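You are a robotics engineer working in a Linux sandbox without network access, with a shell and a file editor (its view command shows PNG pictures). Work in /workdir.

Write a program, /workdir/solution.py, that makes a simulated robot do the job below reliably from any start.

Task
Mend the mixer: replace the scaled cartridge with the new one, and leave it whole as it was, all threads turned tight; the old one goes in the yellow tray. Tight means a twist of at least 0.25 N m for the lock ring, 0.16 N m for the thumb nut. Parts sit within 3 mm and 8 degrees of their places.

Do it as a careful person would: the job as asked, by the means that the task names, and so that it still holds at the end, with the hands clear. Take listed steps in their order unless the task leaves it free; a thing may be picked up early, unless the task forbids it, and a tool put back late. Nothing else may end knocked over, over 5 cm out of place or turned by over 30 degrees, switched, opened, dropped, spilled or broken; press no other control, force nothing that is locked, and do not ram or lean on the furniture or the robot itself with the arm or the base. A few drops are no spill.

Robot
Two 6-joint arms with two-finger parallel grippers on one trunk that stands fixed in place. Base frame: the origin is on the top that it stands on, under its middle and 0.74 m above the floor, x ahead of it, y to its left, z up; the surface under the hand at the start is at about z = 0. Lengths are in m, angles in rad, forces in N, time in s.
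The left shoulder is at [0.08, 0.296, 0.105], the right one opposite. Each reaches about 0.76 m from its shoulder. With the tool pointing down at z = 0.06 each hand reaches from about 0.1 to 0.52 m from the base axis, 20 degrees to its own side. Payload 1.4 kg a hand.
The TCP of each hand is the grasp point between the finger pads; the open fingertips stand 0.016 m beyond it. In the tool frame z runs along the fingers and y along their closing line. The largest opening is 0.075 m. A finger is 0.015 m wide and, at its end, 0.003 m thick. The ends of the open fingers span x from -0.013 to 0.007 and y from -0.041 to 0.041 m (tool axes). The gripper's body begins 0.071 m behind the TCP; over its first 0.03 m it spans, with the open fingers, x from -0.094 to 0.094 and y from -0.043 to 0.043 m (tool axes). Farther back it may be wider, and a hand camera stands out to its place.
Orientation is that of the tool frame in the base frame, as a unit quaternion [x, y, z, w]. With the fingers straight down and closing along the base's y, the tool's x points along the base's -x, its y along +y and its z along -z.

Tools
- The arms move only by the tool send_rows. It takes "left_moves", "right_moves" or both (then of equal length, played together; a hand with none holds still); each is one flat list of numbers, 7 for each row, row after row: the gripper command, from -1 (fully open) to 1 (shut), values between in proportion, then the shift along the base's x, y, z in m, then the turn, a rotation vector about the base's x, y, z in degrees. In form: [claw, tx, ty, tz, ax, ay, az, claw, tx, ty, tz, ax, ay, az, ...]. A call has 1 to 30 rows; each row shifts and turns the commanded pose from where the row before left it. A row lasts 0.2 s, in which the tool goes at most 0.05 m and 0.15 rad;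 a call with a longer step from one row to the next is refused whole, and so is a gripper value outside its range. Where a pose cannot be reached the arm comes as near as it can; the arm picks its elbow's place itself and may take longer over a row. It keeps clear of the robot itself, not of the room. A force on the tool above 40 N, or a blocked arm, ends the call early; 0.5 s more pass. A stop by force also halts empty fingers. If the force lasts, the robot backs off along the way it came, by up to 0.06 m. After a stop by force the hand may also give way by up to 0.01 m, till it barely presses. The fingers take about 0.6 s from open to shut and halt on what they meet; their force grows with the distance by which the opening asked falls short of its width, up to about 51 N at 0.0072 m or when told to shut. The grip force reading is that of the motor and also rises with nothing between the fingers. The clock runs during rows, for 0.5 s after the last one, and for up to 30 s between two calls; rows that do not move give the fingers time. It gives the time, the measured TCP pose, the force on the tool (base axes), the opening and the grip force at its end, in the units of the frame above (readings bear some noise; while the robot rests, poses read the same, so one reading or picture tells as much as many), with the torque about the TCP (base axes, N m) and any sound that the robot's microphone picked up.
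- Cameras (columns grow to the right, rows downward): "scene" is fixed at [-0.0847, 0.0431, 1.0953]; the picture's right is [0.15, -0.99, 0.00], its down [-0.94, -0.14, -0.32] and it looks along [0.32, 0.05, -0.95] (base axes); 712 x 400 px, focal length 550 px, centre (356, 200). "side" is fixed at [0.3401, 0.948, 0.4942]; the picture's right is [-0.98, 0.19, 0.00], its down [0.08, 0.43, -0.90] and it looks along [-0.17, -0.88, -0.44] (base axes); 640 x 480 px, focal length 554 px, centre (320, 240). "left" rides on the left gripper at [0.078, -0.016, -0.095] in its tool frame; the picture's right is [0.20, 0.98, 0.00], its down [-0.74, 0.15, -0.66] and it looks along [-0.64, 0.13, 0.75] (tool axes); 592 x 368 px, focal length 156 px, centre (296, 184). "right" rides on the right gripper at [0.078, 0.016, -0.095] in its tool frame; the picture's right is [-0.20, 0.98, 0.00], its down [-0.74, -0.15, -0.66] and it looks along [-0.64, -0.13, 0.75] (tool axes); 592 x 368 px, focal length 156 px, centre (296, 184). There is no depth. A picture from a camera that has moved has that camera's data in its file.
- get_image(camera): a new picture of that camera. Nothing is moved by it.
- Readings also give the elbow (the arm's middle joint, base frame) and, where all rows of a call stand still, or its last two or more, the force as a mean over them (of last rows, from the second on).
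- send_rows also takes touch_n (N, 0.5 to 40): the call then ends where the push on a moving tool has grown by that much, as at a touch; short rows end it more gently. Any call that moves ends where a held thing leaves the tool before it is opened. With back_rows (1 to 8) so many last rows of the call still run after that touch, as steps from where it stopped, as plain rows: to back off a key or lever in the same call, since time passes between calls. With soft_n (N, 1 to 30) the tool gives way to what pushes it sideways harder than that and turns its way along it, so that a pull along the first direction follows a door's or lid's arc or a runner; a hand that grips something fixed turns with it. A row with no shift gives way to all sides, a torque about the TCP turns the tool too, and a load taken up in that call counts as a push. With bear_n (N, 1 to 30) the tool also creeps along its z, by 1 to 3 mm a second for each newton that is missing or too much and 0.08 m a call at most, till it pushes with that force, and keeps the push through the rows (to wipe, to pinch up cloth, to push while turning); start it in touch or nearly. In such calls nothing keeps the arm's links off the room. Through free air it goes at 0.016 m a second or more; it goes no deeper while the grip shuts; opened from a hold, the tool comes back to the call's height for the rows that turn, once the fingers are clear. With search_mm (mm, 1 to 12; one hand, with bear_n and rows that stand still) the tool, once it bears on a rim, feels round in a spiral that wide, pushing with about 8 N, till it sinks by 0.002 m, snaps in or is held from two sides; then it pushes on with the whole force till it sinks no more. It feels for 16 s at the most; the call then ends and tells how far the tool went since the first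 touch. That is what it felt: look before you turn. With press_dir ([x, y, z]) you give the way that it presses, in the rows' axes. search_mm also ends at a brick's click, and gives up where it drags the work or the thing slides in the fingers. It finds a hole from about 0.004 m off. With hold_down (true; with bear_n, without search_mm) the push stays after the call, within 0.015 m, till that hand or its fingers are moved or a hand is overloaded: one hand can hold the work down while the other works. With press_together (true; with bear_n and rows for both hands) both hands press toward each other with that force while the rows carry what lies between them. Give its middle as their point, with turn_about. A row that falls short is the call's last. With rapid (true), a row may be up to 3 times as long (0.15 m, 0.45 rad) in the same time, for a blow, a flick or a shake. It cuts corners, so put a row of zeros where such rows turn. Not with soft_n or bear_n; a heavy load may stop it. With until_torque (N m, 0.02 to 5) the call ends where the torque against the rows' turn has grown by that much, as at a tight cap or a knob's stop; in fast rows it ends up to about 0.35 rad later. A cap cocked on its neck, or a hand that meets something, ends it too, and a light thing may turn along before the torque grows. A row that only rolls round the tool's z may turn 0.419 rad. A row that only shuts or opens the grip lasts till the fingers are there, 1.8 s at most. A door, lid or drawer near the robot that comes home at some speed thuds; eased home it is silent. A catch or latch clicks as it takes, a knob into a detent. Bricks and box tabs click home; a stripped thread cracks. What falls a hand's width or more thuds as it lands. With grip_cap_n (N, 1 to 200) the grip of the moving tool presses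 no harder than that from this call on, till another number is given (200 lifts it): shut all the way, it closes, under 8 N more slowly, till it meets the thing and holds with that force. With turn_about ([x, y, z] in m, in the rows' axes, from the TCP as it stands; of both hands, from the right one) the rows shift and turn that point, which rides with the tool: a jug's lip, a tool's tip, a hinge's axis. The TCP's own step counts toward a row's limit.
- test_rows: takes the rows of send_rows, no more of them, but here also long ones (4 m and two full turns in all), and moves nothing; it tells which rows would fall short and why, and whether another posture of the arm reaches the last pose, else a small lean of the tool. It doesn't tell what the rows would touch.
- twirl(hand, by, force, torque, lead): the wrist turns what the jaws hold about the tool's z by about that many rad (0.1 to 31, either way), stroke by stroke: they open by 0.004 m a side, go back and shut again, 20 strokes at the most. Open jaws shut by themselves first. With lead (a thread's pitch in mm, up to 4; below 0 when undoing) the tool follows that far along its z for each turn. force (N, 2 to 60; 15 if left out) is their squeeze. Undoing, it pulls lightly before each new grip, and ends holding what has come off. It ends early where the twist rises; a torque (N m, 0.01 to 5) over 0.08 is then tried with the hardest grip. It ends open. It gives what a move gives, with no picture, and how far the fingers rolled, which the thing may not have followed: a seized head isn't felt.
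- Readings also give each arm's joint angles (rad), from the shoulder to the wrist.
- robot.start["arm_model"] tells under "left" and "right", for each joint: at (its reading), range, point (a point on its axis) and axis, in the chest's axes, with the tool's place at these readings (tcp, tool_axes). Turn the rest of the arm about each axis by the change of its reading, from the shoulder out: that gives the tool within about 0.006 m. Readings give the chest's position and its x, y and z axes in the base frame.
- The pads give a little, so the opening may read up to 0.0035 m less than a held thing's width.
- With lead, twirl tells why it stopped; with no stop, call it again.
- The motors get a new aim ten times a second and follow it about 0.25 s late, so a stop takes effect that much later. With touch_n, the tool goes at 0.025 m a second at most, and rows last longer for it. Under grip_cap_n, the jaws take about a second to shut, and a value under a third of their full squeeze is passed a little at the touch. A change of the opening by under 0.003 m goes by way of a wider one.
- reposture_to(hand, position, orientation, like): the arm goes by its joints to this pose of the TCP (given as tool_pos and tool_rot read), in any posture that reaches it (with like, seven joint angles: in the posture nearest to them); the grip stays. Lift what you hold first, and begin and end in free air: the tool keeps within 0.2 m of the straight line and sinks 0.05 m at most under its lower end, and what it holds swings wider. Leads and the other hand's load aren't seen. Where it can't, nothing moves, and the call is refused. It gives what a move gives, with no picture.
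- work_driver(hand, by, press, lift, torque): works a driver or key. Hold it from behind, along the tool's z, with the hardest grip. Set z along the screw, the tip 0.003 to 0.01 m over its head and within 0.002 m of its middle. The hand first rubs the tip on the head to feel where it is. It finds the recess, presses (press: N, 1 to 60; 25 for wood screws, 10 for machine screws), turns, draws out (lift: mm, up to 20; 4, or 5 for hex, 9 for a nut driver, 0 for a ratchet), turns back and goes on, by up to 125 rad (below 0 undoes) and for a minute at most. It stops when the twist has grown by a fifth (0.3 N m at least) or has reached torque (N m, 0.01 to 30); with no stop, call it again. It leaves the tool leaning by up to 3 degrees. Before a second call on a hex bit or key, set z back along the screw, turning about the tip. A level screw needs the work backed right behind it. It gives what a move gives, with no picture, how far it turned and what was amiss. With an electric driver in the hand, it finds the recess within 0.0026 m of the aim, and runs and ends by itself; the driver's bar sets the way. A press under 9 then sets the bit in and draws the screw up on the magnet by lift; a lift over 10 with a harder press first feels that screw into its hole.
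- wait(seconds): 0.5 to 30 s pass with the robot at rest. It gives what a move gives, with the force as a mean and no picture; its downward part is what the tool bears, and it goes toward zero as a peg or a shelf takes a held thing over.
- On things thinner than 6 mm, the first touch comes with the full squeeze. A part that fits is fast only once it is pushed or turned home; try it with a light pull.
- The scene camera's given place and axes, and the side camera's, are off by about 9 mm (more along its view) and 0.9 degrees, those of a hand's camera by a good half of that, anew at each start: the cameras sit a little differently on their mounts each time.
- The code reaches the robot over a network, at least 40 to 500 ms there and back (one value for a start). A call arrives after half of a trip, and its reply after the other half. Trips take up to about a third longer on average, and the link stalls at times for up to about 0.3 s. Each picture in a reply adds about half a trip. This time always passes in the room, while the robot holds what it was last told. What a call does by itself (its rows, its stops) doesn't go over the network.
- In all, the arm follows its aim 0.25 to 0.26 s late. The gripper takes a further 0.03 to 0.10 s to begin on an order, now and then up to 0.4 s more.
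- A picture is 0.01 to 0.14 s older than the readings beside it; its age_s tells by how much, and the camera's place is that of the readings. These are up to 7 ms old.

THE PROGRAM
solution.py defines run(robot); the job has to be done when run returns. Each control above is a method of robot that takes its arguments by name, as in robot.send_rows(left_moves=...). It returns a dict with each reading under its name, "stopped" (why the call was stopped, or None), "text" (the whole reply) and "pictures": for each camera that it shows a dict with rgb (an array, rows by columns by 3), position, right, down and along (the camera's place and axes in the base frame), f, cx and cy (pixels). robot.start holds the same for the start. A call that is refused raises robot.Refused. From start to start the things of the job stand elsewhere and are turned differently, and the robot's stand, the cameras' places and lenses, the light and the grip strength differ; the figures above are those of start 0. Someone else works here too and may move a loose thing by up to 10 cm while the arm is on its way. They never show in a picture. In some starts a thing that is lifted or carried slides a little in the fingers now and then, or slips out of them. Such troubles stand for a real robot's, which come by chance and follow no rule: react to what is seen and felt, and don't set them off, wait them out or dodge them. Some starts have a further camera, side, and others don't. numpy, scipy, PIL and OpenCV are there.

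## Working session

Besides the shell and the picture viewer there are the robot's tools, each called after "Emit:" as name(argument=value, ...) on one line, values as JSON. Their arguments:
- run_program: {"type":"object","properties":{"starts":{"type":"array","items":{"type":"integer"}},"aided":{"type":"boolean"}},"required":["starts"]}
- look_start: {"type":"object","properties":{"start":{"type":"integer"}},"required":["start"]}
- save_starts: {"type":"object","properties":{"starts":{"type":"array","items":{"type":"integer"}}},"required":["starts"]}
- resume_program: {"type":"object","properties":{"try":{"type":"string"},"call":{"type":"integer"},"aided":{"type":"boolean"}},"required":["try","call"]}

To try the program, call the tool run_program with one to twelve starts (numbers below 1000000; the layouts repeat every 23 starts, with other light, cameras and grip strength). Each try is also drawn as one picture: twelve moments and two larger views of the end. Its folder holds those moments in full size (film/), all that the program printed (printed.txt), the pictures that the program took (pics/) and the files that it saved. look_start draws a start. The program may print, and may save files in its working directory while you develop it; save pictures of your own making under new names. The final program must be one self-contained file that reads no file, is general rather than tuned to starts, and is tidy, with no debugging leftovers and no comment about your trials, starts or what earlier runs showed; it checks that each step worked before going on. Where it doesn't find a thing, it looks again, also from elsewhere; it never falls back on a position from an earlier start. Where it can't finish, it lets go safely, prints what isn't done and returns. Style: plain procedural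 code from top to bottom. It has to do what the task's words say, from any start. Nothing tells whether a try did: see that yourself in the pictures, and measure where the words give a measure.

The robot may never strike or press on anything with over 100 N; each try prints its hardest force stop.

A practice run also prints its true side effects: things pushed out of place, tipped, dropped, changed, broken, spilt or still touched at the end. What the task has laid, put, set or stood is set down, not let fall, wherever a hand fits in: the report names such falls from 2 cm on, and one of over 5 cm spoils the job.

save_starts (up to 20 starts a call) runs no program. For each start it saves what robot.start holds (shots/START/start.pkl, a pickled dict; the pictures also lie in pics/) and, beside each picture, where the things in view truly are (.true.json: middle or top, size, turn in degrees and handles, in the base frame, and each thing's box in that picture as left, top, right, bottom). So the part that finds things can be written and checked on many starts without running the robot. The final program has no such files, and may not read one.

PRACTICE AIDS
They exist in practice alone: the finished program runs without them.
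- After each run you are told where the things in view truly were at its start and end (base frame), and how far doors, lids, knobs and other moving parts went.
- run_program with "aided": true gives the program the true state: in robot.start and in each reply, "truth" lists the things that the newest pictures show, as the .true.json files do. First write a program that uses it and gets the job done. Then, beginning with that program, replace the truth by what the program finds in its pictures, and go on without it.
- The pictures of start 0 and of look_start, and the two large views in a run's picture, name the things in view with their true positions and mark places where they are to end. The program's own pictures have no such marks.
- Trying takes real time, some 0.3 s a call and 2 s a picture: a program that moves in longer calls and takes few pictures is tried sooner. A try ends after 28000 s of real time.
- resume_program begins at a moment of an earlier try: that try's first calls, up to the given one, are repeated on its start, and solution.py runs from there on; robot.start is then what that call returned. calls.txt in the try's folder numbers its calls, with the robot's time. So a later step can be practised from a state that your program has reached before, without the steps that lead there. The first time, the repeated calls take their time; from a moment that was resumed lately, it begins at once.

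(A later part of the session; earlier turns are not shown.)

View /workdir/v/a.png

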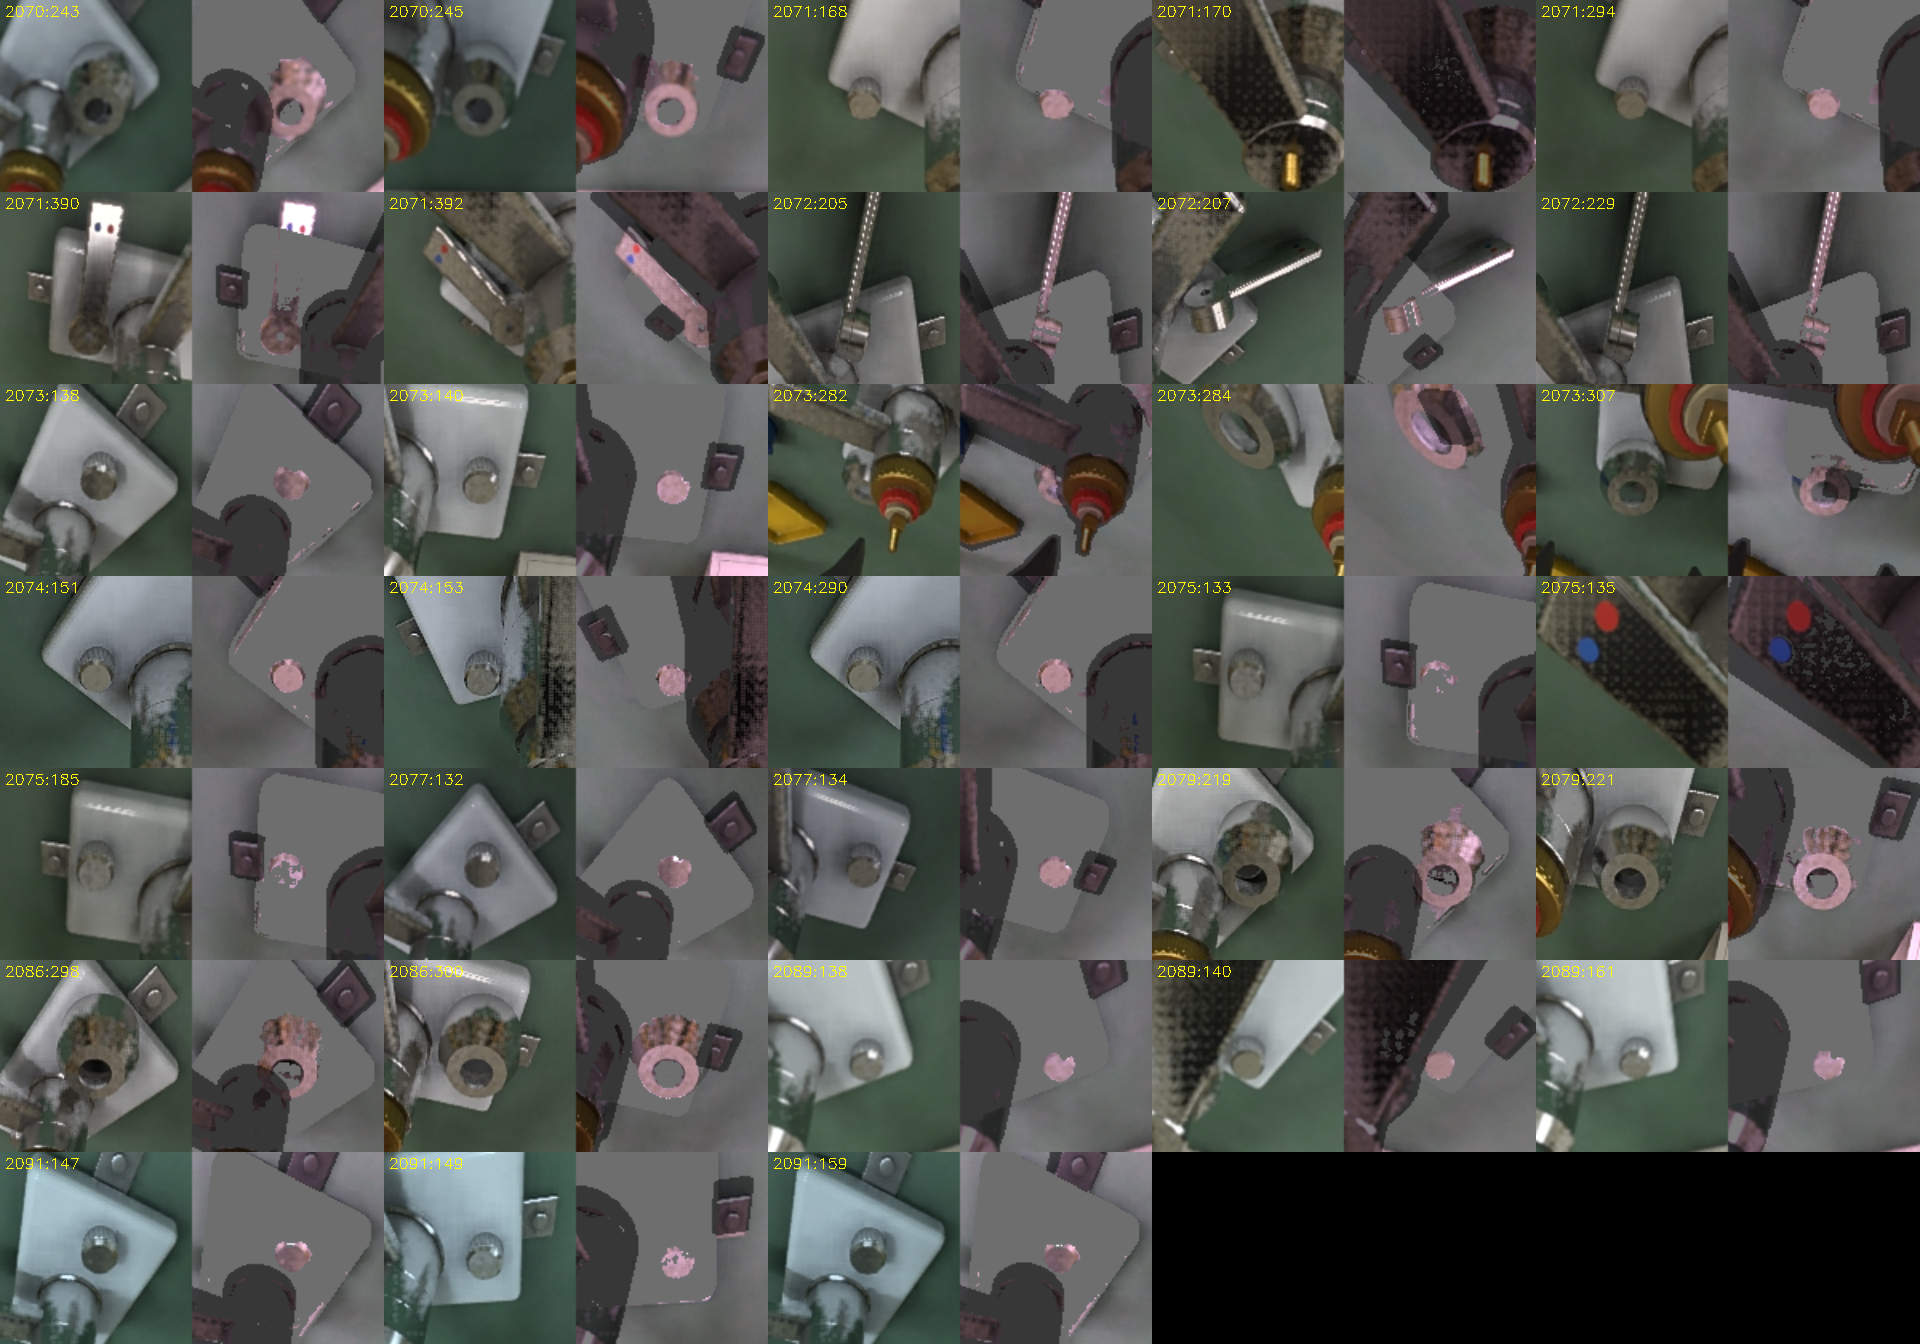

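```bash
cd /workdir && wc -l src/*.py && cat mk.sh && cat src/1_arm.py
```

```text
  351 src/1_arm.py
  445 src/2_see.py
  305 src/3_find.py
  506 src/4_job.py
 1607 total
#!/bin/bash
cd /workdir
if [ "$1" = final ]; then cat src/*.py > solution.py; else cat src/*.py dev/spy.py $2 > solution.py; fi
python3 -c "import ast;ast.parse(open('solution.py').read())" && wc -l solution.py
python3 tools/lint.py solution.py
"""Replace the cartridge of a mixer tap, using the left arm and its camera.

The arm is soft and its readings are off, so its errors are estimated from the outline of the
mixer's base plate, its aim leads it by the joints' friction, and every contact is made by pressing
gently until the hand stops sinking. Lengths are in m, angles in rad.
"""
from contextlib import suppress
from itertools import product
from types import SimpleNamespace

import cv2
import numpy as np
from scipy.ndimage import gaussian_filter1d
from scipy.optimize import least_squares
from scipy.spatial import ConvexHull
from scipy.spatial.transform import Rotation

deg = np.radians
UP = np.array([0., 0., 1.])
JOINTS = [0, 1, 3, 4, 5, 6]          # the entries of a joint reading that are real joints
FINGERTIP = np.array([0., 0., .014])  # from the TCP; "the hand" always means this point
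FULL_OPENING = .075
FULL_GRIP = 200
LEAN = deg(13)                       # the wrist reaches above the mixer only with the tool leaning
STRAIGHTEST = .55                    # the elbow's reading at the longest reach that is used
FRICTION = np.array([.004, .0145, .015, .012, .009, .009])   # how far each joint stops short of its aim
SAG = np.array([0, .0023, .003, .0012, 0, 0])                # and how far it hangs
TRAVEL_HEIGHT = .19
TRAVEL_RADIUS = .26

# What is estimated: offsets of joints 2 to 6, tilt of the arm's foot (2), its height, the mixer's
# x, y and turn, and the play of each joint at the moment of the newest picture.
LASTING = 11
ESTIMATE_START = np.r_[.008, .008, -.04, 0, 0, 0, -.022, -.002, np.zeros(9)]
ESTIMATE_SPREAD = np.r_[.012, .012, .03, .02, .06, .008, .01, .004, .015, .015, .1,
                        .003, .001, .001, .002, .002, .002]

now = SimpleNamespace()              # everything known about the arm and the work


class Stuck(Exception):
    """A step cannot be done."""


class Mishap(Stuck):
    """A step went wrong in a way that allows another try."""


# ---------------------------------------------------------------- geometry

def turn(vector):
    return Rotation.from_rotvec(vector).as_matrix()


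def turn_vector(matrix):
    return Rotation.from_matrix(matrix).as_rotvec()


def spin(yaw):
    return turn(UP * yaw)


def tool_axes(yaw, lean=LEAN):
    """Fingers down, leaning outward along the heading `yaw` and closing across it."""
    return spin(yaw) @ turn([0, -lean, 0]) @ np.diag([-1., 1., -1.])


def heading(axes):
    return np.arctan2(-axes[0, 1], axes[1, 1])


def wrap(angle):
    return (angle + np.pi) % (2 * np.pi) - np.pi


def at_height(point, z):
    return np.array([point[0], point[1], z])


def around_arm(radius, azimuth, z):
    return now.foot + [radius * np.cos(azimuth), radius * np.sin(azimuth), z]


def azimuth_of(point):
    return np.arctan2(point[1] - now.foot[1], point[0] - now.foot[0])


def apart(a, b):
    return np.hypot(a[0] - b[0], a[1] - b[1])


def nearest_rotation(matrix):
    u, _, vt = np.linalg.svd(np.array(matrix, float))
    return u @ vt


# ---------------------------------------------------------------- kinematics

def read_model(start):
    model, chest = start["arm_model"]["left"], np.array(start["chest position"])
    axes = np.array(model["axis"])[JOINTS]
    now.joint_axes = axes / np.linalg.norm(axes, axis=1, keepdims=True)
    now.joint_points = np.array(model["point"])[JOINTS] + chest
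    now.home = np.array(model["at"])[JOINTS]
    now.home_pose = np.array(model["tcp"]) + chest, nearest_rotation(model["tool_axes"]).T
    now.limits = np.array(model["range"])[JOINTS].T
    now.foot = at_height(now.joint_points[0], 0)


def forward(q):
    """Position, axes and Jacobian of the TCP as the robot itself reckons them."""
    rotation, shift, axes, points = np.eye(3), np.zeros(3), [], []
    for axis, point, step in zip(now.joint_axes, now.joint_points,
                                 turn(now.joint_axes * (q - now.home)[:, None])):
        axes.append(rotation @ axis)
        points.append(rotation @ point + shift)
        rotation = rotation @ step
        shift = points[-1] - rotation @ point
    tcp = rotation @ now.home_pose[0] + shift
    jacobian = np.hstack([np.cross(axes, tcp - np.array(points)), axes]).T
    return tcp, rotation @ now.home_pose[1], jacobian


def inverse(position, axes, q):
    q = np.array(q, float)
    for _ in range(60):
        p, r, jacobian = forward(q)
        error = np.r_[position - p, turn_vector(axes @ r.T)]
        if np.abs(error).max() < 1e-6:
            break
        step = np.linalg.solve(jacobian.T @ jacobian + 1e-6 * np.eye(6), jacobian.T @ error)
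        q += step * min(1, .4 / np.abs(step).max())
    q[5] = wrap(q[5])
    return q


def arm_errors(estimate):
    return np.r_[0, estimate[:5]] + estimate[LASTING:], turn([estimate[5], estimate[6], 0]), UP * estimate[7]


def hand(q=None, estimate=None):
    """Where the fingertips truly are, and the tool's axes."""
    offsets, tilt, rise = arm_errors(now.estimate if estimate is None else estimate)
    p, r, _ = forward((now.q if q is None else q) + offsets)
    return tilt @ (p + r @ FINGERTIP - now.foot) + now.foot + rise, tilt @ r


def joints_for(position, axes, q=None):
    """Joint readings that put the hand there. Where the arm cannot, the tool leans outward more."""
    if q is None:
        q = now.home + np.r_[azimuth_of(now.home_pose[0]) - azimuth_of(position), np.zeros(5)]
    offsets, tilt, rise = arm_errors(now.estimate)
    position, axes, q = tilt.T @ (position - now.foot - rise) + now.foot, tilt.T @ axes, q + offsets
    across = spin(azimuth_of(position))[:, 1]
    for _ in range(25):
        found = inverse(position - axes @ FINGERTIP, axes, q)
        if found[2] < STRAIGHTEST or np.linalg.norm(forward(found)[0] + axes @ FINGERTIP - position) > 1e-4:
            more = .04
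        else:
            q, more = found, .55 * (found[3] - offsets[3] - (now.limits[1, 3] - .05))
        if more < 5e-5:
            break
        axes = turn(-more * across) @ axes
    return q - offsets


def reachable(position, axes):
    q = joints_for(position, axes)
    p, r = hand(q)
    return (np.all(q > now.limits[0] + .02) and np.all(q < now.limits[1] - .02)
            and np.linalg.norm(p - position) < .001 and np.linalg.norm(turn_vector(r @ axes.T)) < deg(1))


# ---------------------------------------------------------------- motion

def note_reading(reply):
    now.reading = reply
    now.q = inverse(np.array(reply["left_tool_pos"]), Rotation.from_quat(reply["left_tool_rot"]).as_matrix(),
                    np.array(reply["left_joint angles"])[JOINTS])


def opening():
    return now.reading["left_gripper_width"]


def twist():
    return now.reading["left_ft_torque"][2]


def reposture(side, position, axes, **options):
    note_reading(now.robot.reposture_to(hand=side, position=[float(v) for v in position],
                                        orientation=Rotation.from_matrix(axes).as_quat().tolist(), **options))


def check_hold():
    """Notice from the opening that the held part has slipped out, or that a cartridge hangs by its spindle."""
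    if now.held and opening() < now.held.width - .004:
        part, (p, r) = now.held.part, hand()
        if opening() > .002 and part in (OLD, NEW) and not part.form.tilt:
            now.held.width = opening()
            now.held.position -= r.T @ UP * (top(part.form.solid) - part.form.grip[2])
            raise Mishap(f"the {part.name} slid in the fingers")
        now.held, part.place = None, (at_height(p, 0), spin(heading(r)))
        raise Mishap(f"the {part.name} slipped out of the fingers")


def send(rows, **options):
    """Play rows. True if all of them were played."""
    for first in range(0, len(rows), 30):
        note_reading(now.robot.send_rows(left_moves=np.ravel(rows[first:first + 30]).tolist(),
                                         grip_cap_n=now.squeeze, **options))
        now.heard += now.reading["text"]
        if now.reading["stopped"] or "out of reach" in now.reading["text"]:
            now.aim = now.q
            return False
    return True


def leading(goal, start, lead):
    """How far the aim has to lead each joint that is to move. The shoulder's load grows with the reach."""
    load = np.r_[1, apart(forward(goal)[0], now.foot) / .3, 1, 1, 1, 1]
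    return np.where(np.abs(goal - start) > 7e-4, (np.sign(goal - start) * FRICTION - SAG) * load, lead)


def within_limits(q, margin=.006):
    return np.clip(q, now.limits[0] + margin, now.limits[1] - margin)


def settle(q):
    """Go to joint readings close by. This sets the aim absolutely, whereas rows only shift it."""
    aim = within_limits(q + leading(q, now.q, np.clip(now.aim - now.q, -.7 * FRICTION, .7 * FRICTION)), .03)
    try:
        reposture("left", *forward(aim)[:2], like=np.insert(aim, 2, 0).tolist())
    except now.robot.Refused:
        follow([q])
        return
    now.aim = now.q if now.reading["stopped"] else aim
    check_hold()


def follow(path):
    """Go through joint readings; a plain number in the path is an opening for the fingers."""
    rows, aim, at = [], now.aim, now.q
    lead = aim - at
    for item in path:
        if np.isscalar(item):
            rows += [[now.claw] + [0] * 6] * bool(rows)
            now.claw = float(np.clip(1 - 2 * item / FULL_OPENING, -1, 1))
            rows.append([now.claw] + [0] * 6)
            continue
        lead, at = leading(item, at, lead), np.where(np.abs(item - at) > 7e-4, item, at)
        goal = within_limits(at + lead)
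        (p0, r0, _), (p1, r1, _) = forward(aim), forward(goal)
        shift, rotation = p1 - p0, turn_vector(r1 @ r0.T)
        count = int(max(np.linalg.norm(shift) / .049, np.linalg.norm(rotation) / .149)) + 1
        rows += [[now.claw, *shift / count, *np.degrees(rotation) / count]] * count
        aim = goal
    now.aim = aim
    done = send(rows + [[now.claw] + [0] * 6])
    check_hold()
    return done


def through(poses, q=None):
    path = [now.q if q is None else q]
    for position, axes in poses:
        path.append(joints_for(position, axes, path[-1]))
    return path[1:]


def straight(position, axes, step):
    p, r = hand()
    rotation = turn_vector(axes @ r.T)
    count = int(max(np.linalg.norm(position - p) / step, np.linalg.norm(rotation) / .1)) + 1
    return through((p + (position - p) * t, turn(rotation * t) @ r) for t in np.arange(1, count + 1) / count)


def arc(position, first, last):
    """The hand's path for turning about the upright through `position` between two headings."""
    count = int(abs(last - first) / .125) + 1
    return through((position, tool_axes(yaw)) for yaw in np.linspace(first, last, count + 1)[1:])


def sweep(first, last):
    """An even path between two joint readings."""
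    count = int(np.linalg.norm(last - first) / .125) + 1
    return list(np.linspace(first, last, count + 1)[1:])


def go(position, axes, step=.02):
    return follow(straight(position, axes, step))


def nudge(position, axes, tries=1):
    for _ in range(tries):
        settle(joints_for(position, axes, now.q))
        if np.linalg.norm(hand()[0] - position) < .002:
            break


def grip(width, squeeze=FULL_GRIP):
    now.squeeze = squeeze
    follow([width])


def rise(height=TRAVEL_HEIGHT):
    p, r = hand()
    if p[2] < height - .01 and not go(at_height(p, height), r, .012):
        raise Stuck("the hand is caught")


def travel(position, axes):
    """Go over everything on the table to a pose, coming down to it from above."""
    now.estimate[LASTING:] = 0
    for _ in range(2):
        rise()
        above = at_height(position, max(TRAVEL_HEIGHT, position[2]))
        stops = [now.q, joints_for(above, axes)]
        azimuths = azimuth_of(hand()[0]), azimuth_of(position)
        if max(azimuths) > 0 and min(azimuths) < deg(55) and abs(azimuths[1] - azimuths[0]) > deg(25):
            inner = sorted(np.clip(deg([0, 50]), min(azimuths), max(azimuths)), key=lambda a: abs(a - azimuths[0]))
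            stops[1:1] = [joints_for(around_arm(TRAVEL_RADIUS, a, above[2]), tool_axes(a)) for a in inner]
        path = [q for first, last in zip(stops, stops[1:]) for q in sweep(first, last)]
        heights = np.linspace(above[2], position[2], int((above[2] - position[2]) / .025) + 2)[1:]
        if follow(path + through(((at_height(position, z), axes) for z in heights), stops[-1])):
            return nudge(position, axes)
        relax()
    raise Mishap("the arm cannot get to " + str(np.round(position, 2)))


def swivel(position, axes):
    """Turn the wrist at the present height, the way that it can turn, then sink to a pose."""
    last = joints_for(at_height(position, max(position[2], hand()[0][2])), axes)
    follow(sweep(now.q, last) + through([(position, axes)], last))


def press_down(position, axes, lowest=-.02, push=.0065):
    """Sink along the upright through `position` until something stops the hand, which then presses
    with about 1 N for each mm of `push`. False if nothing did above the height `lowest`."""
    while hand()[0][2] > lowest:
        before = hand()[0][2]
        go(at_height(position, before - push), axes, .005)
        if before - hand()[0][2] < .002:
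            return True
    return False


def relax():
    """Stay in place and stop pressing."""
    now.aim = now.q
    settle(now.q)
```

```bash
cd /workdir && cat src/2_see.py
```

```text
# ---------------------------------------------------------------- shapes
# A shape is a list of convex pieces, each given by points on it.

def lathe(*profile, count=40):
    a = np.arange(count) * 2 * np.pi / count
    return np.vstack([np.c_[r * np.cos(a), r * np.sin(a), np.full(count, z)] for r, z in profile])


def box(xs, ys, zs, rounding=0):
    corners = np.array([[x, y, z] for x in np.add(xs, [rounding, -rounding])
                        for y in np.add(ys, [rounding, -rounding]) for z in np.add(zs, [rounding, -rounding])])
    if not rounding:
        return corners
    ball = lathe(*[(np.cos(e), np.sin(e)) for e in np.linspace(-np.pi / 2, np.pi / 2, 13)], count=16)
    return (corners[:, None] + rounding * ball).reshape(-1, 3)


def placed(shape, position, axes):
    return [piece @ axes.T + position for piece in shape]


def top(shape):
    return np.vstack(shape)[:, 2].max()


def middle_of(shape):
    return (np.vstack(shape).min(0) + np.vstack(shape).max(0)) / 2


def fingers(width):
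    """Both fingers in the hand's frame."""
    levels = [box((-.0048, .0071), (-.0001, .0027), (-.001, -.001)),
              box((-.0274, .0068), (.0006, .0075), (-.027, -.027)),
              box((-.0545, .007), (.0027, .0197), (-.057, -.057))]
    return [(np.vstack(levels[k:k + 2]) + [0, width / 2, 0]) * [1, side, 1] for side in (1, -1) for k in (0, 1)]


PAD = np.array([0, 0, .004])         # the fingertips, from the middle of a grip
PALM = box((-.058, .04), (-.094, .094), (-.13, -.078))
CAMERA_PLACE = np.array([.078, -.016, -.1091])
CAMERA_AXES = turn(deg([-34.335, -27.945, 74.696]))
MID_TABLE = [box((0, .7), (-.25, .72), (0, 0))]
TRUNK = [lathe((.065, 0), (.065, .03), (.05, .13), count=12), lathe((.04, 0), (.04, 1), count=12)]
ARM_BASE = [box((-.05, .05), (-.114, .114), (0, .02)), lathe((.08, 0), (.08, .15), count=12)]

# The mixer, from the foot of its axis, with the spout along -x.
PLATE_TOP = .0228
PLATE = box((-.0498, .0552), (-.085, .085), (.0008, PLATE_TOP), .0074)
ON_PLATE = [lathe((.030, .018), (.028, .093), (.022, .104)), box((-.1, 0), (-.014, .014), (.05, .082)),
            box((-.013, .013), (-.108, -.088), (0, .004)), box((-.013, .013), (.088, .108), (0, .004))]

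# Its parts, each from the foot of its own axis.
BARREL = lathe((.0173, 0), (.0173, .035))
LUG = box((-.02, -.016), (-.002, .002), (.028, .035))
NECK = [lathe((.0129, .035), (.0129, .0403)), lathe((.0097, .04), (.0097, .0563))]
SPINDLE = [box((-.0044, .0044), (-.0044, .0044), (.0563, .0678)), lathe((.0026, .06), (.0026, .0843), count=16)]
CARTRIDGE = [BARREL, LUG] + NECK + SPINDLE
RING_SHAPE, RING_HOLE = [lathe((.0239, 0), (.0239, .0146), (.0226, .016))], [lathe((.0125, .015))]
COLLAR_SHAPE, COLLAR_HOLE = [lathe((.0147, 0), (.0147, .009))], [lathe((.007, .0045))]
DOME_SHAPE, DOME_HOLE = [lathe((.0265, 0), (.0265, .0185), (.0195, .033))], [lathe((.0105, .033))]
HANDLE_SHAPE = [lathe((.016, 0), (.016, .02)), box((-.08, 0), (-.011, .011), (.013, .02))]
DOTS = [lathe((.0029, .02), count=16) + [-.0682, side, 0] for side in (-.004, .004)]
NUT_SHAPE = [lathe((.0122, 0), (.0122, .0137), (.0107, .016))]
TRAY = [box((-.065, .065), (-.05, .05), (.007, .025))]
DROOP = deg(4)                       # of the handle without its nut


def form(solid, grip, width, gap, tilt=0, hole=(), faces=(), sign=None, slope=0, keyed=False, edge=0):
    """One way for a part to rest, tipped over by `tilt` degrees about its y axis, or onto an edge (1 or -1).

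    grip: where the fingertips go; width: what they then read; gap: how far they open for it;
    faces: outlines that pictures show well, with their colours; sign: a spot that tells this form
    from a like one, with the mix of the channels in which it stands out."""
    axes = turn(deg(tilt) * np.array([edge, not edge, 0]))
    lift = -UP * (np.vstack(solid) @ axes.T)[:, 2].min()
    oblong = tilt % 180 > 0 or solid is HANDLE_SHAPE
    return SimpleNamespace(solid=placed(solid, lift, axes), hole=placed(hole, lift, axes), faces=faces, sign=sign,
                           grip=axes @ grip + lift - PAD * bool(tilt), width=width, gap=gap, tilt=deg(tilt),
                           slope=deg(slope), edge=edge, oblong=oblong, keyed=keyed or oblong)


def describe(name, seat, entry, colour, forms, mark=None, thread=None):
    """seat: the part's height in the mixer; entry: the height at which it must be well centred;
    colour: what all of it passes for; mark: the colour to look out for."""
    return SimpleNamespace(name=name, seat=seat, entry=entry, colour=colour, forms=forms, mark=mark or colour,
                           thread=thread)


OLD, NEW = (describe(name, .070, .110, "any", [
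    form(CARTRIDGE, (0, 0, .046), .0187, .04, faces=[(CARTRIDGE, "any"), (SPINDLE, "yellow")], keyed=True),
    form([BARREL] + NECK + SPINDLE, (0, 0, .022), .035, .06, 90)], mark)
    for name, mark in (("old cartridge", "tan"), ("new cartridge", "blue")))
RING = describe("lock ring", .093, .119, "tan", [
    form(RING_SHAPE, (0, 0, .006), .047, .07, 0, RING_HOLE, [(RING_SHAPE, "yellow")]),
    *(form(RING_SHAPE, (0, 0, .008), .047, .07, tilt, RING_HOLE) for tilt in (90, 180))], "yellow",
    thread=SimpleNamespace(angle=deg(1080), length=.005, swing=deg(80), clutch=22, snug=.14, tight=.48))
COLLAR = describe("limit collar", .112, .131, "any", [
    form(COLLAR_SHAPE, (0, 0, .003), .0285, .05, 0, COLLAR_HOLE, [(COLLAR_SHAPE, "reddish")]),
    form(COLLAR_SHAPE, (0, 0, .0045), .0285, .05, 90, COLLAR_HOLE)], "red")
DOME = describe("cover dome", .092, .116, "chrome", [
    form(DOME_SHAPE, (0, 0, .006), .0525, .075, 0, DOME_HOLE, [([lathe((.0193, .033))], "chrome")]),
    *(form(DOME_SHAPE, (0, 0, .013), .0525, .075, tilt, DOME_HOLE) for tilt in (90, 116, 180))])
HANDLE = describe("handle", .126, .162, "chrome", [
    form(HANDLE_SHAPE, (-.028, 0, .009), .0215, .045, slope=11, sign=(DOTS[0].mean(0), [0, -1.3, 1]),
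         faces=[([lathe((.0162, .0197)), box((-.0787, 0), (-.0104, .0104), (.017, .019))], "chrome"),
                (DOTS[:1], "blue"), (DOTS[1:], "red")]),
    form(HANDLE_SHAPE, (-.032, 0, .015), .0215, .045, 180),
    *(form(HANDLE_SHAPE, (0, .009 * edge, .01), .0195, .04, 90, slope=4, edge=edge) for edge in (1, -1))])
NUT = describe("thumb nut", .146, .162, "chrome", [
    form(NUT_SHAPE, (0, 0, .006), .024, .045, faces=[([lathe((.0122, .0137), (.0107, .016))], "chrome")]),
    form(NUT_SHAPE, (0, 0, .008), .024, .045, 90),
    form(NUT_SHAPE, (0, 0, .008), .024, .045, 180, sign=(UP * .016, [-.5, 0, 0]))],
    thread=SimpleNamespace(angle=deg(1400), length=.004, swing=deg(55), clutch=28, snug=.1, tight=.35))
PARTS = [OLD, NEW, RING, COLLAR, DOME, HANDLE, NUT]


def mixer(estimate=None):
    x, y, yaw = (now.estimate if estimate is None else estimate)[8:LASTING]
    return np.array([x, y, 0]), spin(yaw)


def on_plate(estimate=None):
    fitted = [piece + UP * part.seat for part in now.fitted for piece in part.form.solid]
    return placed(ON_PLATE + fitted, *mixer(estimate))


def in_hand():
    """All that rides on the hand, in its frame."""
    held = placed(now.held.part.form.solid, now.held.position, now.held.axes) if now.held else []
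    return fingers(opening()) + [PALM] + held


# ---------------------------------------------------------------- colours
# Pictures are divided by the table's colour, which takes out exposure and colour cast.

def hues(rgb):
    r, g, b = np.moveaxis(np.log(np.maximum(rgb, 0) + .1), -1, 0)
    return r - g, b - g, rgb[..., 1]


def balanced(rgb):
    rgb = np.asarray(rgb, np.float32)
    small = cv2.blur(rgb, (5, 5))[::4, ::4].reshape(-1, 3)
    greenness = small[:, 1] / (small[:, 0] + 15)
    table = np.median(small[greenness >= np.percentile(greenness, 85)], axis=0)
    table = np.median(small[coloured(small / table, "table")], axis=0)
    return rgb / table


def coloured(rgb, colour):
    red, blue, light = hues(rgb)
    if colour == "table":
        return (np.abs(red) < .13) & (np.abs(blue) < .2)
    if colour == "any":
        return ~coloured(rgb, "table")
    if colour == "white":
        return (red > .1) & (red < .5) & (blue > .03) & (blue < .45) & (light > 1.15)
    if colour == "dark":
        return (red > .05) & (light < .85)
    if colour == "tan":
        return (red > .2) & (blue < .1)
    if colour == "chrome":
        return (red > .13) & (red < .7) & (blue > -.35)
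    if colour == "reddish":
        return red > .13
    if colour == "red":
        return (red > .65) & (red + blue > .35)
    if colour == "blue":
        return (blue > .4) & (blue - red > .4)
    return (blue < -.4) & (red > .1) & (red + blue < .35)


def edge_strength(slope, colour):
    """How strongly a change of the channels speaks for leaving the colour."""
    if colour in ("any", "chrome", "reddish", "red"):
        return np.linalg.norm(slope, axis=-1)
    return slope @ {"white": [-.5, 0, -.5], "dark": [.3, .6, .1], "blue": [0, .7, -.7],
                    "yellow": [-.6, 0, .6]}[colour]


# ---------------------------------------------------------------- cameras

def take_picture():
    picture = now.robot.get_image(camera="left")["pictures"]["left"]
    return SimpleNamespace(rgb=balanced(picture["rgb"]), f=picture["f"],
                           centre=np.array([picture["cx"], picture["cy"]]) - .5)


def view_from(picture, position, axes, hidden, mount=None):
    """A picture with the camera's place for a pose of the hand, and the shapes that block its view."""
    mount = now.mount if mount is None else mount
    return SimpleNamespace(rgb=picture.rgb, f=picture.f, centre=picture.centre,
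                           position=position + axes @ (CAMERA_PLACE + mount[:3]),
                           axes=axes @ turn(mount[3:]) @ CAMERA_AXES, hidden=hidden)


def look(hidden=()):
    return view_from(take_picture(), *hand(), placed(in_hand(), *hand()) + list(hidden))


def blinkered(view, shape):
    """The view without what a shape covers."""
    return SimpleNamespace(**{**vars(view), "hidden": view.hidden + shape})


def repainted(view, mask):
    """The view with some pixels given the table's colour."""
    return SimpleNamespace(**{**vars(view), "rgb": np.where(mask[..., None], np.float32(1), view.rgb)})


def project(view, points):
    local = (points - view.position) @ view.axes
    return view.f * local[..., :2] / np.maximum(local[..., 2:], 1e-3) + view.centre


def in_front(view, piece):
    """A convex piece without what lies behind the camera."""
    depth = ((piece - view.position) @ view.axes[:, 2:]) - .01
    ahead = depth[:, 0] > 0
    share = depth[ahead, None] / (depth[ahead, None] - depth[~ahead])
    return np.vstack([piece[ahead], (piece[ahead, None] * (1 - share) + piece[~ahead] * share).reshape(-1, 3)])


def cover(view, shape, margin=0):
    """Mask of the pixels that a shape covers."""
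    mask = np.zeros(view.rgb.shape[:2], np.uint8)
    for piece in shape:
        pixels = np.round(project(view, in_front(view, piece)) * 8).astype(np.int32)
        if len(pixels):
            cv2.fillConvexPoly(mask, cv2.convexHull(pixels), 1, shift=3)
    return cv2.dilate(mask, disc(margin))


def sample(image, pixels, method=cv2.INTER_LINEAR):
    pixels = np.atleast_3d(pixels.T).T.astype(np.float32)
    return cv2.remap(image, pixels[..., 0], pixels[..., 1], method)


# ---------------------------------------------------------------- maps of the table

CELL = .002
GRID = np.stack(np.meshgrid(np.arange(-.2, .75, CELL), np.arange(-.4, .95, CELL), [0.], indexing="ij"), -1)[:, :, 0]


def cells(points):
    """The row and column of GRID under points."""
    index = np.round((points - GRID[0, 0])[..., :2] / CELL).astype(int)
    return tuple(np.moveaxis(np.clip(index, 0, np.subtract(GRID.shape[:2], 1)), -1, 0))


def distances(point):
    return np.linalg.norm((GRID - point)[..., :2], axis=2)


def disc(radius):
    return cv2.getStructuringElement(cv2.MORPH_ELLIPSE, (2 * radius + 1,) * 2)


def colour_map(view, colour, points):
    """For each of the points: 1 if the picture shows the colour there, 0 if not, and 0.5 if it is not seen."""
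    mask = (coloured(view.rgb, colour) - .5) * (cover(view, view.hidden, 2) == 0)
    return sample(mask.astype(np.float32), project(view, points)) + .5


def relief(shape):
    """The height of a shape over each cell of GRID, and -1 beside it."""
    heights = np.full(GRID.shape[:2], -1, np.float32)
    for piece in sorted(shape, key=lambda piece: piece[:, 2].max()):
        corners = np.column_stack(cells(piece)[::-1]).astype(np.int32)
        cv2.fillConvexPoly(heights, cv2.convexHull(corners), float(piece[:, 2].max()))
    return heights


def likeness(own, foreign, shape):
    """For each cell, how well one map is filled under the shape and the other empty around it (up to 1)."""
    half = int(np.abs(np.vstack(shape)[:, :2]).max() / CELL) + 9
    inside = np.uint8(relief(placed(shape, GRID[half, half], np.eye(3)))[:2 * half + 1, :2 * half + 1] > -1)
    around = cv2.dilate(inside, disc(7)) - cv2.dilate(inside, disc(3))
    return cv2.filter2D(own, -1, inside / inside.sum()) - cv2.filter2D(foreign, -1, around / around.sum())


def peaks(scores, count):
    """The best few (score, place on the table, index of the map) in several maps of scores."""
    best, which = np.max(scores, 0), np.argmax(scores, 0)
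    for _ in range(count):
        cell = np.unravel_index(best.argmax(), best.shape)
        yield best[cell], GRID[cell], which[cell]
        cv2.circle(best, (int(cell[1]), int(cell[0])), 10, -9, -1)


# ---------------------------------------------------------------- comparing forms with pictures
# Both are drawn with 1 mm cells on the level plane through the part's middle.

FINE = .001


def resting(form, position, yaw):
    """The pose of a part that rests on the table; the handle tips onto its lever."""
    return position + UP * form.solid[0][:, 0].max() * np.sin(form.slope), spin(yaw) @ turn([0, -form.slope, 0])


def shadow(shape, eye, half):
    """What a shape around the origin covers of the plane, seen from an eye."""
    mask = np.zeros((2 * half + 1,) * 2, np.float32)
    for piece in filter(len, shape):
        spots = (eye + (piece - eye) * eye[2] / (eye[2] - piece[:, 2:]))[:, 1::-1] / FINE + half
        cv2.fillConvexPoly(mask, cv2.convexHull(np.int32(spots * 8)), 1, shift=3)
    return mask


def bright_side(piece, eye, mouth):
    """Chrome looks like the table where it mirrors it. This is the rest of a piece, with its open end."""
    hull, sight = ConvexHull(piece), -eye / np.linalg.norm(eye)
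    normals = hull.equations[:, :3]
    facing = normals @ sight
    bright = (sight[2] - 2 * facing * normals[:, 2] > -.15) | (normals @ mouth > .99)
    return piece[np.unique(hull.simplices[bright & (facing < 0)])]


def portrait(form, mirrors, eye, position, axes, half):
    """Where a part shows its colour, and the area around it in which nothing else should."""
    shape = shown = placed(form.solid, position, axes)
    if mirrors:
        mouth = axes @ turn([0, form.tilt, 0]) @ -UP * bool(form.hole)
        shown = [bright_side(piece, eye, mouth) for piece in shape]
    return (shadow(shown, eye, half) * (1 - shadow(placed(form.hole, position, axes), eye, half)),
            cv2.dilate(shadow(shape, eye, half), disc(12)))


def sign_shown(form, view, position, axes):
    """How much the form's telling spot stands out from what lies around it."""
    spot, mix = form.sign
    rings = lathe(*[(radius, 0) for radius in (.001, .002, .003, .005, .007)], count=12) + spot
    values = (sample(view.rgb, project(view, rings @ axes.T + position)) @ mix).reshape(5, 12)
    return values[:5 if form.oblong else 3].max() - np.median(values[3:])


def compare(part, form, views, near, reach=40):
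    """Find the place and turn near a point at which a form agrees best with some pictures (score: up to 1)."""
    lift, tipped = resting(form, np.zeros(3), 0)
    middle = middle_of(placed(form.solid, lift, tipped))
    half = int(1.3 * np.linalg.norm(np.vstack(form.solid) - middle, axis=1).max() / FINE) + 12
    centre, steps = near + UP * middle[2], np.arange(-half - reach, half + reach + 1) * FINE
    patch = centre + np.stack(np.meshgrid(steps, steps, [0.], indexing="ij"), -1)[:, :, 0]
    maps = [cv2.morphologyEx(colour_map(view, part.colour, patch), cv2.MORPH_CLOSE, disc(3)) ** 2 for view in views]
    options, mirrors = [], part.colour == "chrome" and not near[2]
    for yaw in deg(np.arange(0, 360, 10)) if form.oblong else [0]:
        scores, places = [], []
        for view, seen in zip(views, maps):
            shown, around = portrait(form, mirrors, view.position - centre, spin(yaw) @ (lift - middle),
                                     spin(yaw) @ tipped, half)
            overlap = 2 * cv2.matchTemplate(seen, shown, cv2.TM_CCORR)
            _, score, _, (j, i) = cv2.minMaxLoc(overlap / (shown.sum() + cv2.matchTemplate(seen, around, cv2.TM_CCORR)))
            places.append(centre + FINE * np.array([i - reach, j - reach, 0]) - spin(yaw) @ middle)
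            scores.append(score)
        options.append((np.mean(scores), yaw, places))
    score, yaw, places = max(options, key=lambda option: option[0])
    if form.sign:
        contrast = np.mean([sign_shown(form, view, *resting(form, place, yaw)) for view, place in zip(views, places)])
        score += np.clip(.3 * (contrast - .35), -.05, .05)
    return SimpleNamespace(form=form, score=score, x=np.r_[np.mean(places, 0), yaw, 0],
                           covariance=np.diag([.01, .01, .004, .15 if form.oblong else 1e-4, .015]) ** 2)


def recognise(part, forms, views, near):
    return max((compare(part, form, views, near) for form in forms), key=lambda fit: fit.score)


# ---------------------------------------------------------------- fitting outlines

def outline(view, shape):
    """Visible spots on a shape's outline: each lies between two of its points and has a normal."""
    height, width = view.rgb.shape[:2]
    pixels = [project(view, piece) for piece in shape]
    hulls = [cv2.convexHull(p.astype(np.float32), returnPoints=False)[:, 0] for p in pixels]
    sides = [np.roll(p[h], -1, 0) - p[h] for p, h in zip(pixels, hulls)]
    lengths = [np.linalg.norm(s, axis=1) + 1e-9 for s in sides]
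    normals = [np.c_[s[:, 1], -s[:, 0]] / n[:, None] for s, n in zip(sides, lengths)]
    mask, spots, first = cover(view, view.hidden, 2), [], 0
    for k, hull in enumerate(hulls):
        along = np.r_[0, np.cumsum(lengths[k])]
        marks = np.arange(1e-10, along[-1], max(1.7, along[-1] / 400))
        side = np.searchsorted(along, marks) - 1
        i, j, n = hull[side], np.roll(hull, -1)[side], normals[k][side]
        blend = ((marks - along[side]) / lengths[k][side])[:, None]
        at = project(view, shape[k][i] * (1 - blend) + shape[k][j] * blend)
        shown = (at > 4).all(1) & (at < [width - 5, height - 5]).all(1)
        shown &= sample(mask, at, cv2.INTER_NEAREST)[0] == 0
        for other in set(range(len(shape))) - {k}:
            reach = (pixels[other][hulls[other]] * normals[other]).sum(1)
            shown &= ((at + n) @ normals[other].T - reach).max(1) > .7
        spots.append([v[shown] for v in (i + first, j + first, blend, n, at)])
        first += len(shape[k])
    return [np.concatenate(column) for column in zip(*spots)]


def match_outline(view, shape, colour, reach):
    """Pair the spots of the outline with edges of the colour up to `reach` pixels from them."""
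    i, j, blend, normal, at = outline(view, shape)
    if not len(i):
        return (i, j, blend, normal, at), 0
    steps = np.arange(-reach - 3, reach + 3.01, .25)
    pixels = at[:, None] + steps[:, None] * normal[:, None]
    tangent = np.c_[-normal[:, 1], normal[:, 0]][:, None]
    rgb = sum(sample(view.rgb, pixels + side * tangent, cv2.INTER_CUBIC) for side in (-.7, 0, .7)) / 3
    fall = edge_strength(4 * gaussian_filter1d(rgb, 2., axis=1, order=1), colour)
    inside = coloured(rgb, colour)
    edge = (fall >= np.roll(fall, 1, 1)) & (fall > np.roll(fall, -1, 1)) & np.roll(inside, 7, 1)
    edge &= np.roll(coloured(rgb, "table") if colour == "white" else ~inside | (colour == "dark"), -10, 1)
    strength = (fall * edge)[:, 12:-12]
    best, rows = strength.argmax(1) + 12, np.arange(len(i))
    before, peak, after = fall[rows, best - 1], fall[rows, best], fall[rows, best + 1]
    offset = steps[best] + .125 * (before - after) / np.minimum(before - 2 * peak + after, -1e-6)
    found = strength.max(1) > .035
    return [v[found] for v in (i, j, blend, normal, at + offset[:, None] * normal)], len(i)


def misfit(view, shape, pairs):
    i, j, blend, normal, edge = pairs
    points = np.vstack(shape)
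    return ((project(view, points[i] * (1 - blend) + points[j] * blend) - edge) * normal).sum(1)


def fit_outline(scene, start, covariance, reaches):
    """Adjust the numbers x until shapes fit their pictures; scene(x) lists (view, shape, colour).

    Gives x, its covariance, and the number and share of the visible spots that fit."""
    x, weight = start, np.linalg.inv(np.linalg.cholesky(covariance))
    for reach in reaches:
        matches = [match_outline(*seen, reach) for seen in scene(x)]

        def misfits(x):
            return np.concatenate([misfit(view, shape, m[0]) for (view, shape, _), m in zip(scene(x), matches)])

        def residuals(x):
            r = misfits(x) / (.3 + .15 * reach)
            return np.r_[1.5 * np.sign(r) * np.sqrt(np.log1p(r * r)), weight @ (x - start)]

        result = least_squares(residuals, x, x_scale=.01, ftol=1e-4)
        x = result.x
    count = int((np.abs(misfits(x)) < 1).sum())
    return SimpleNamespace(x=x, covariance=np.linalg.inv(result.jac.T @ result.jac),
                           count=count, share=count / max(sum(m[1] for m in matches), 1))
```

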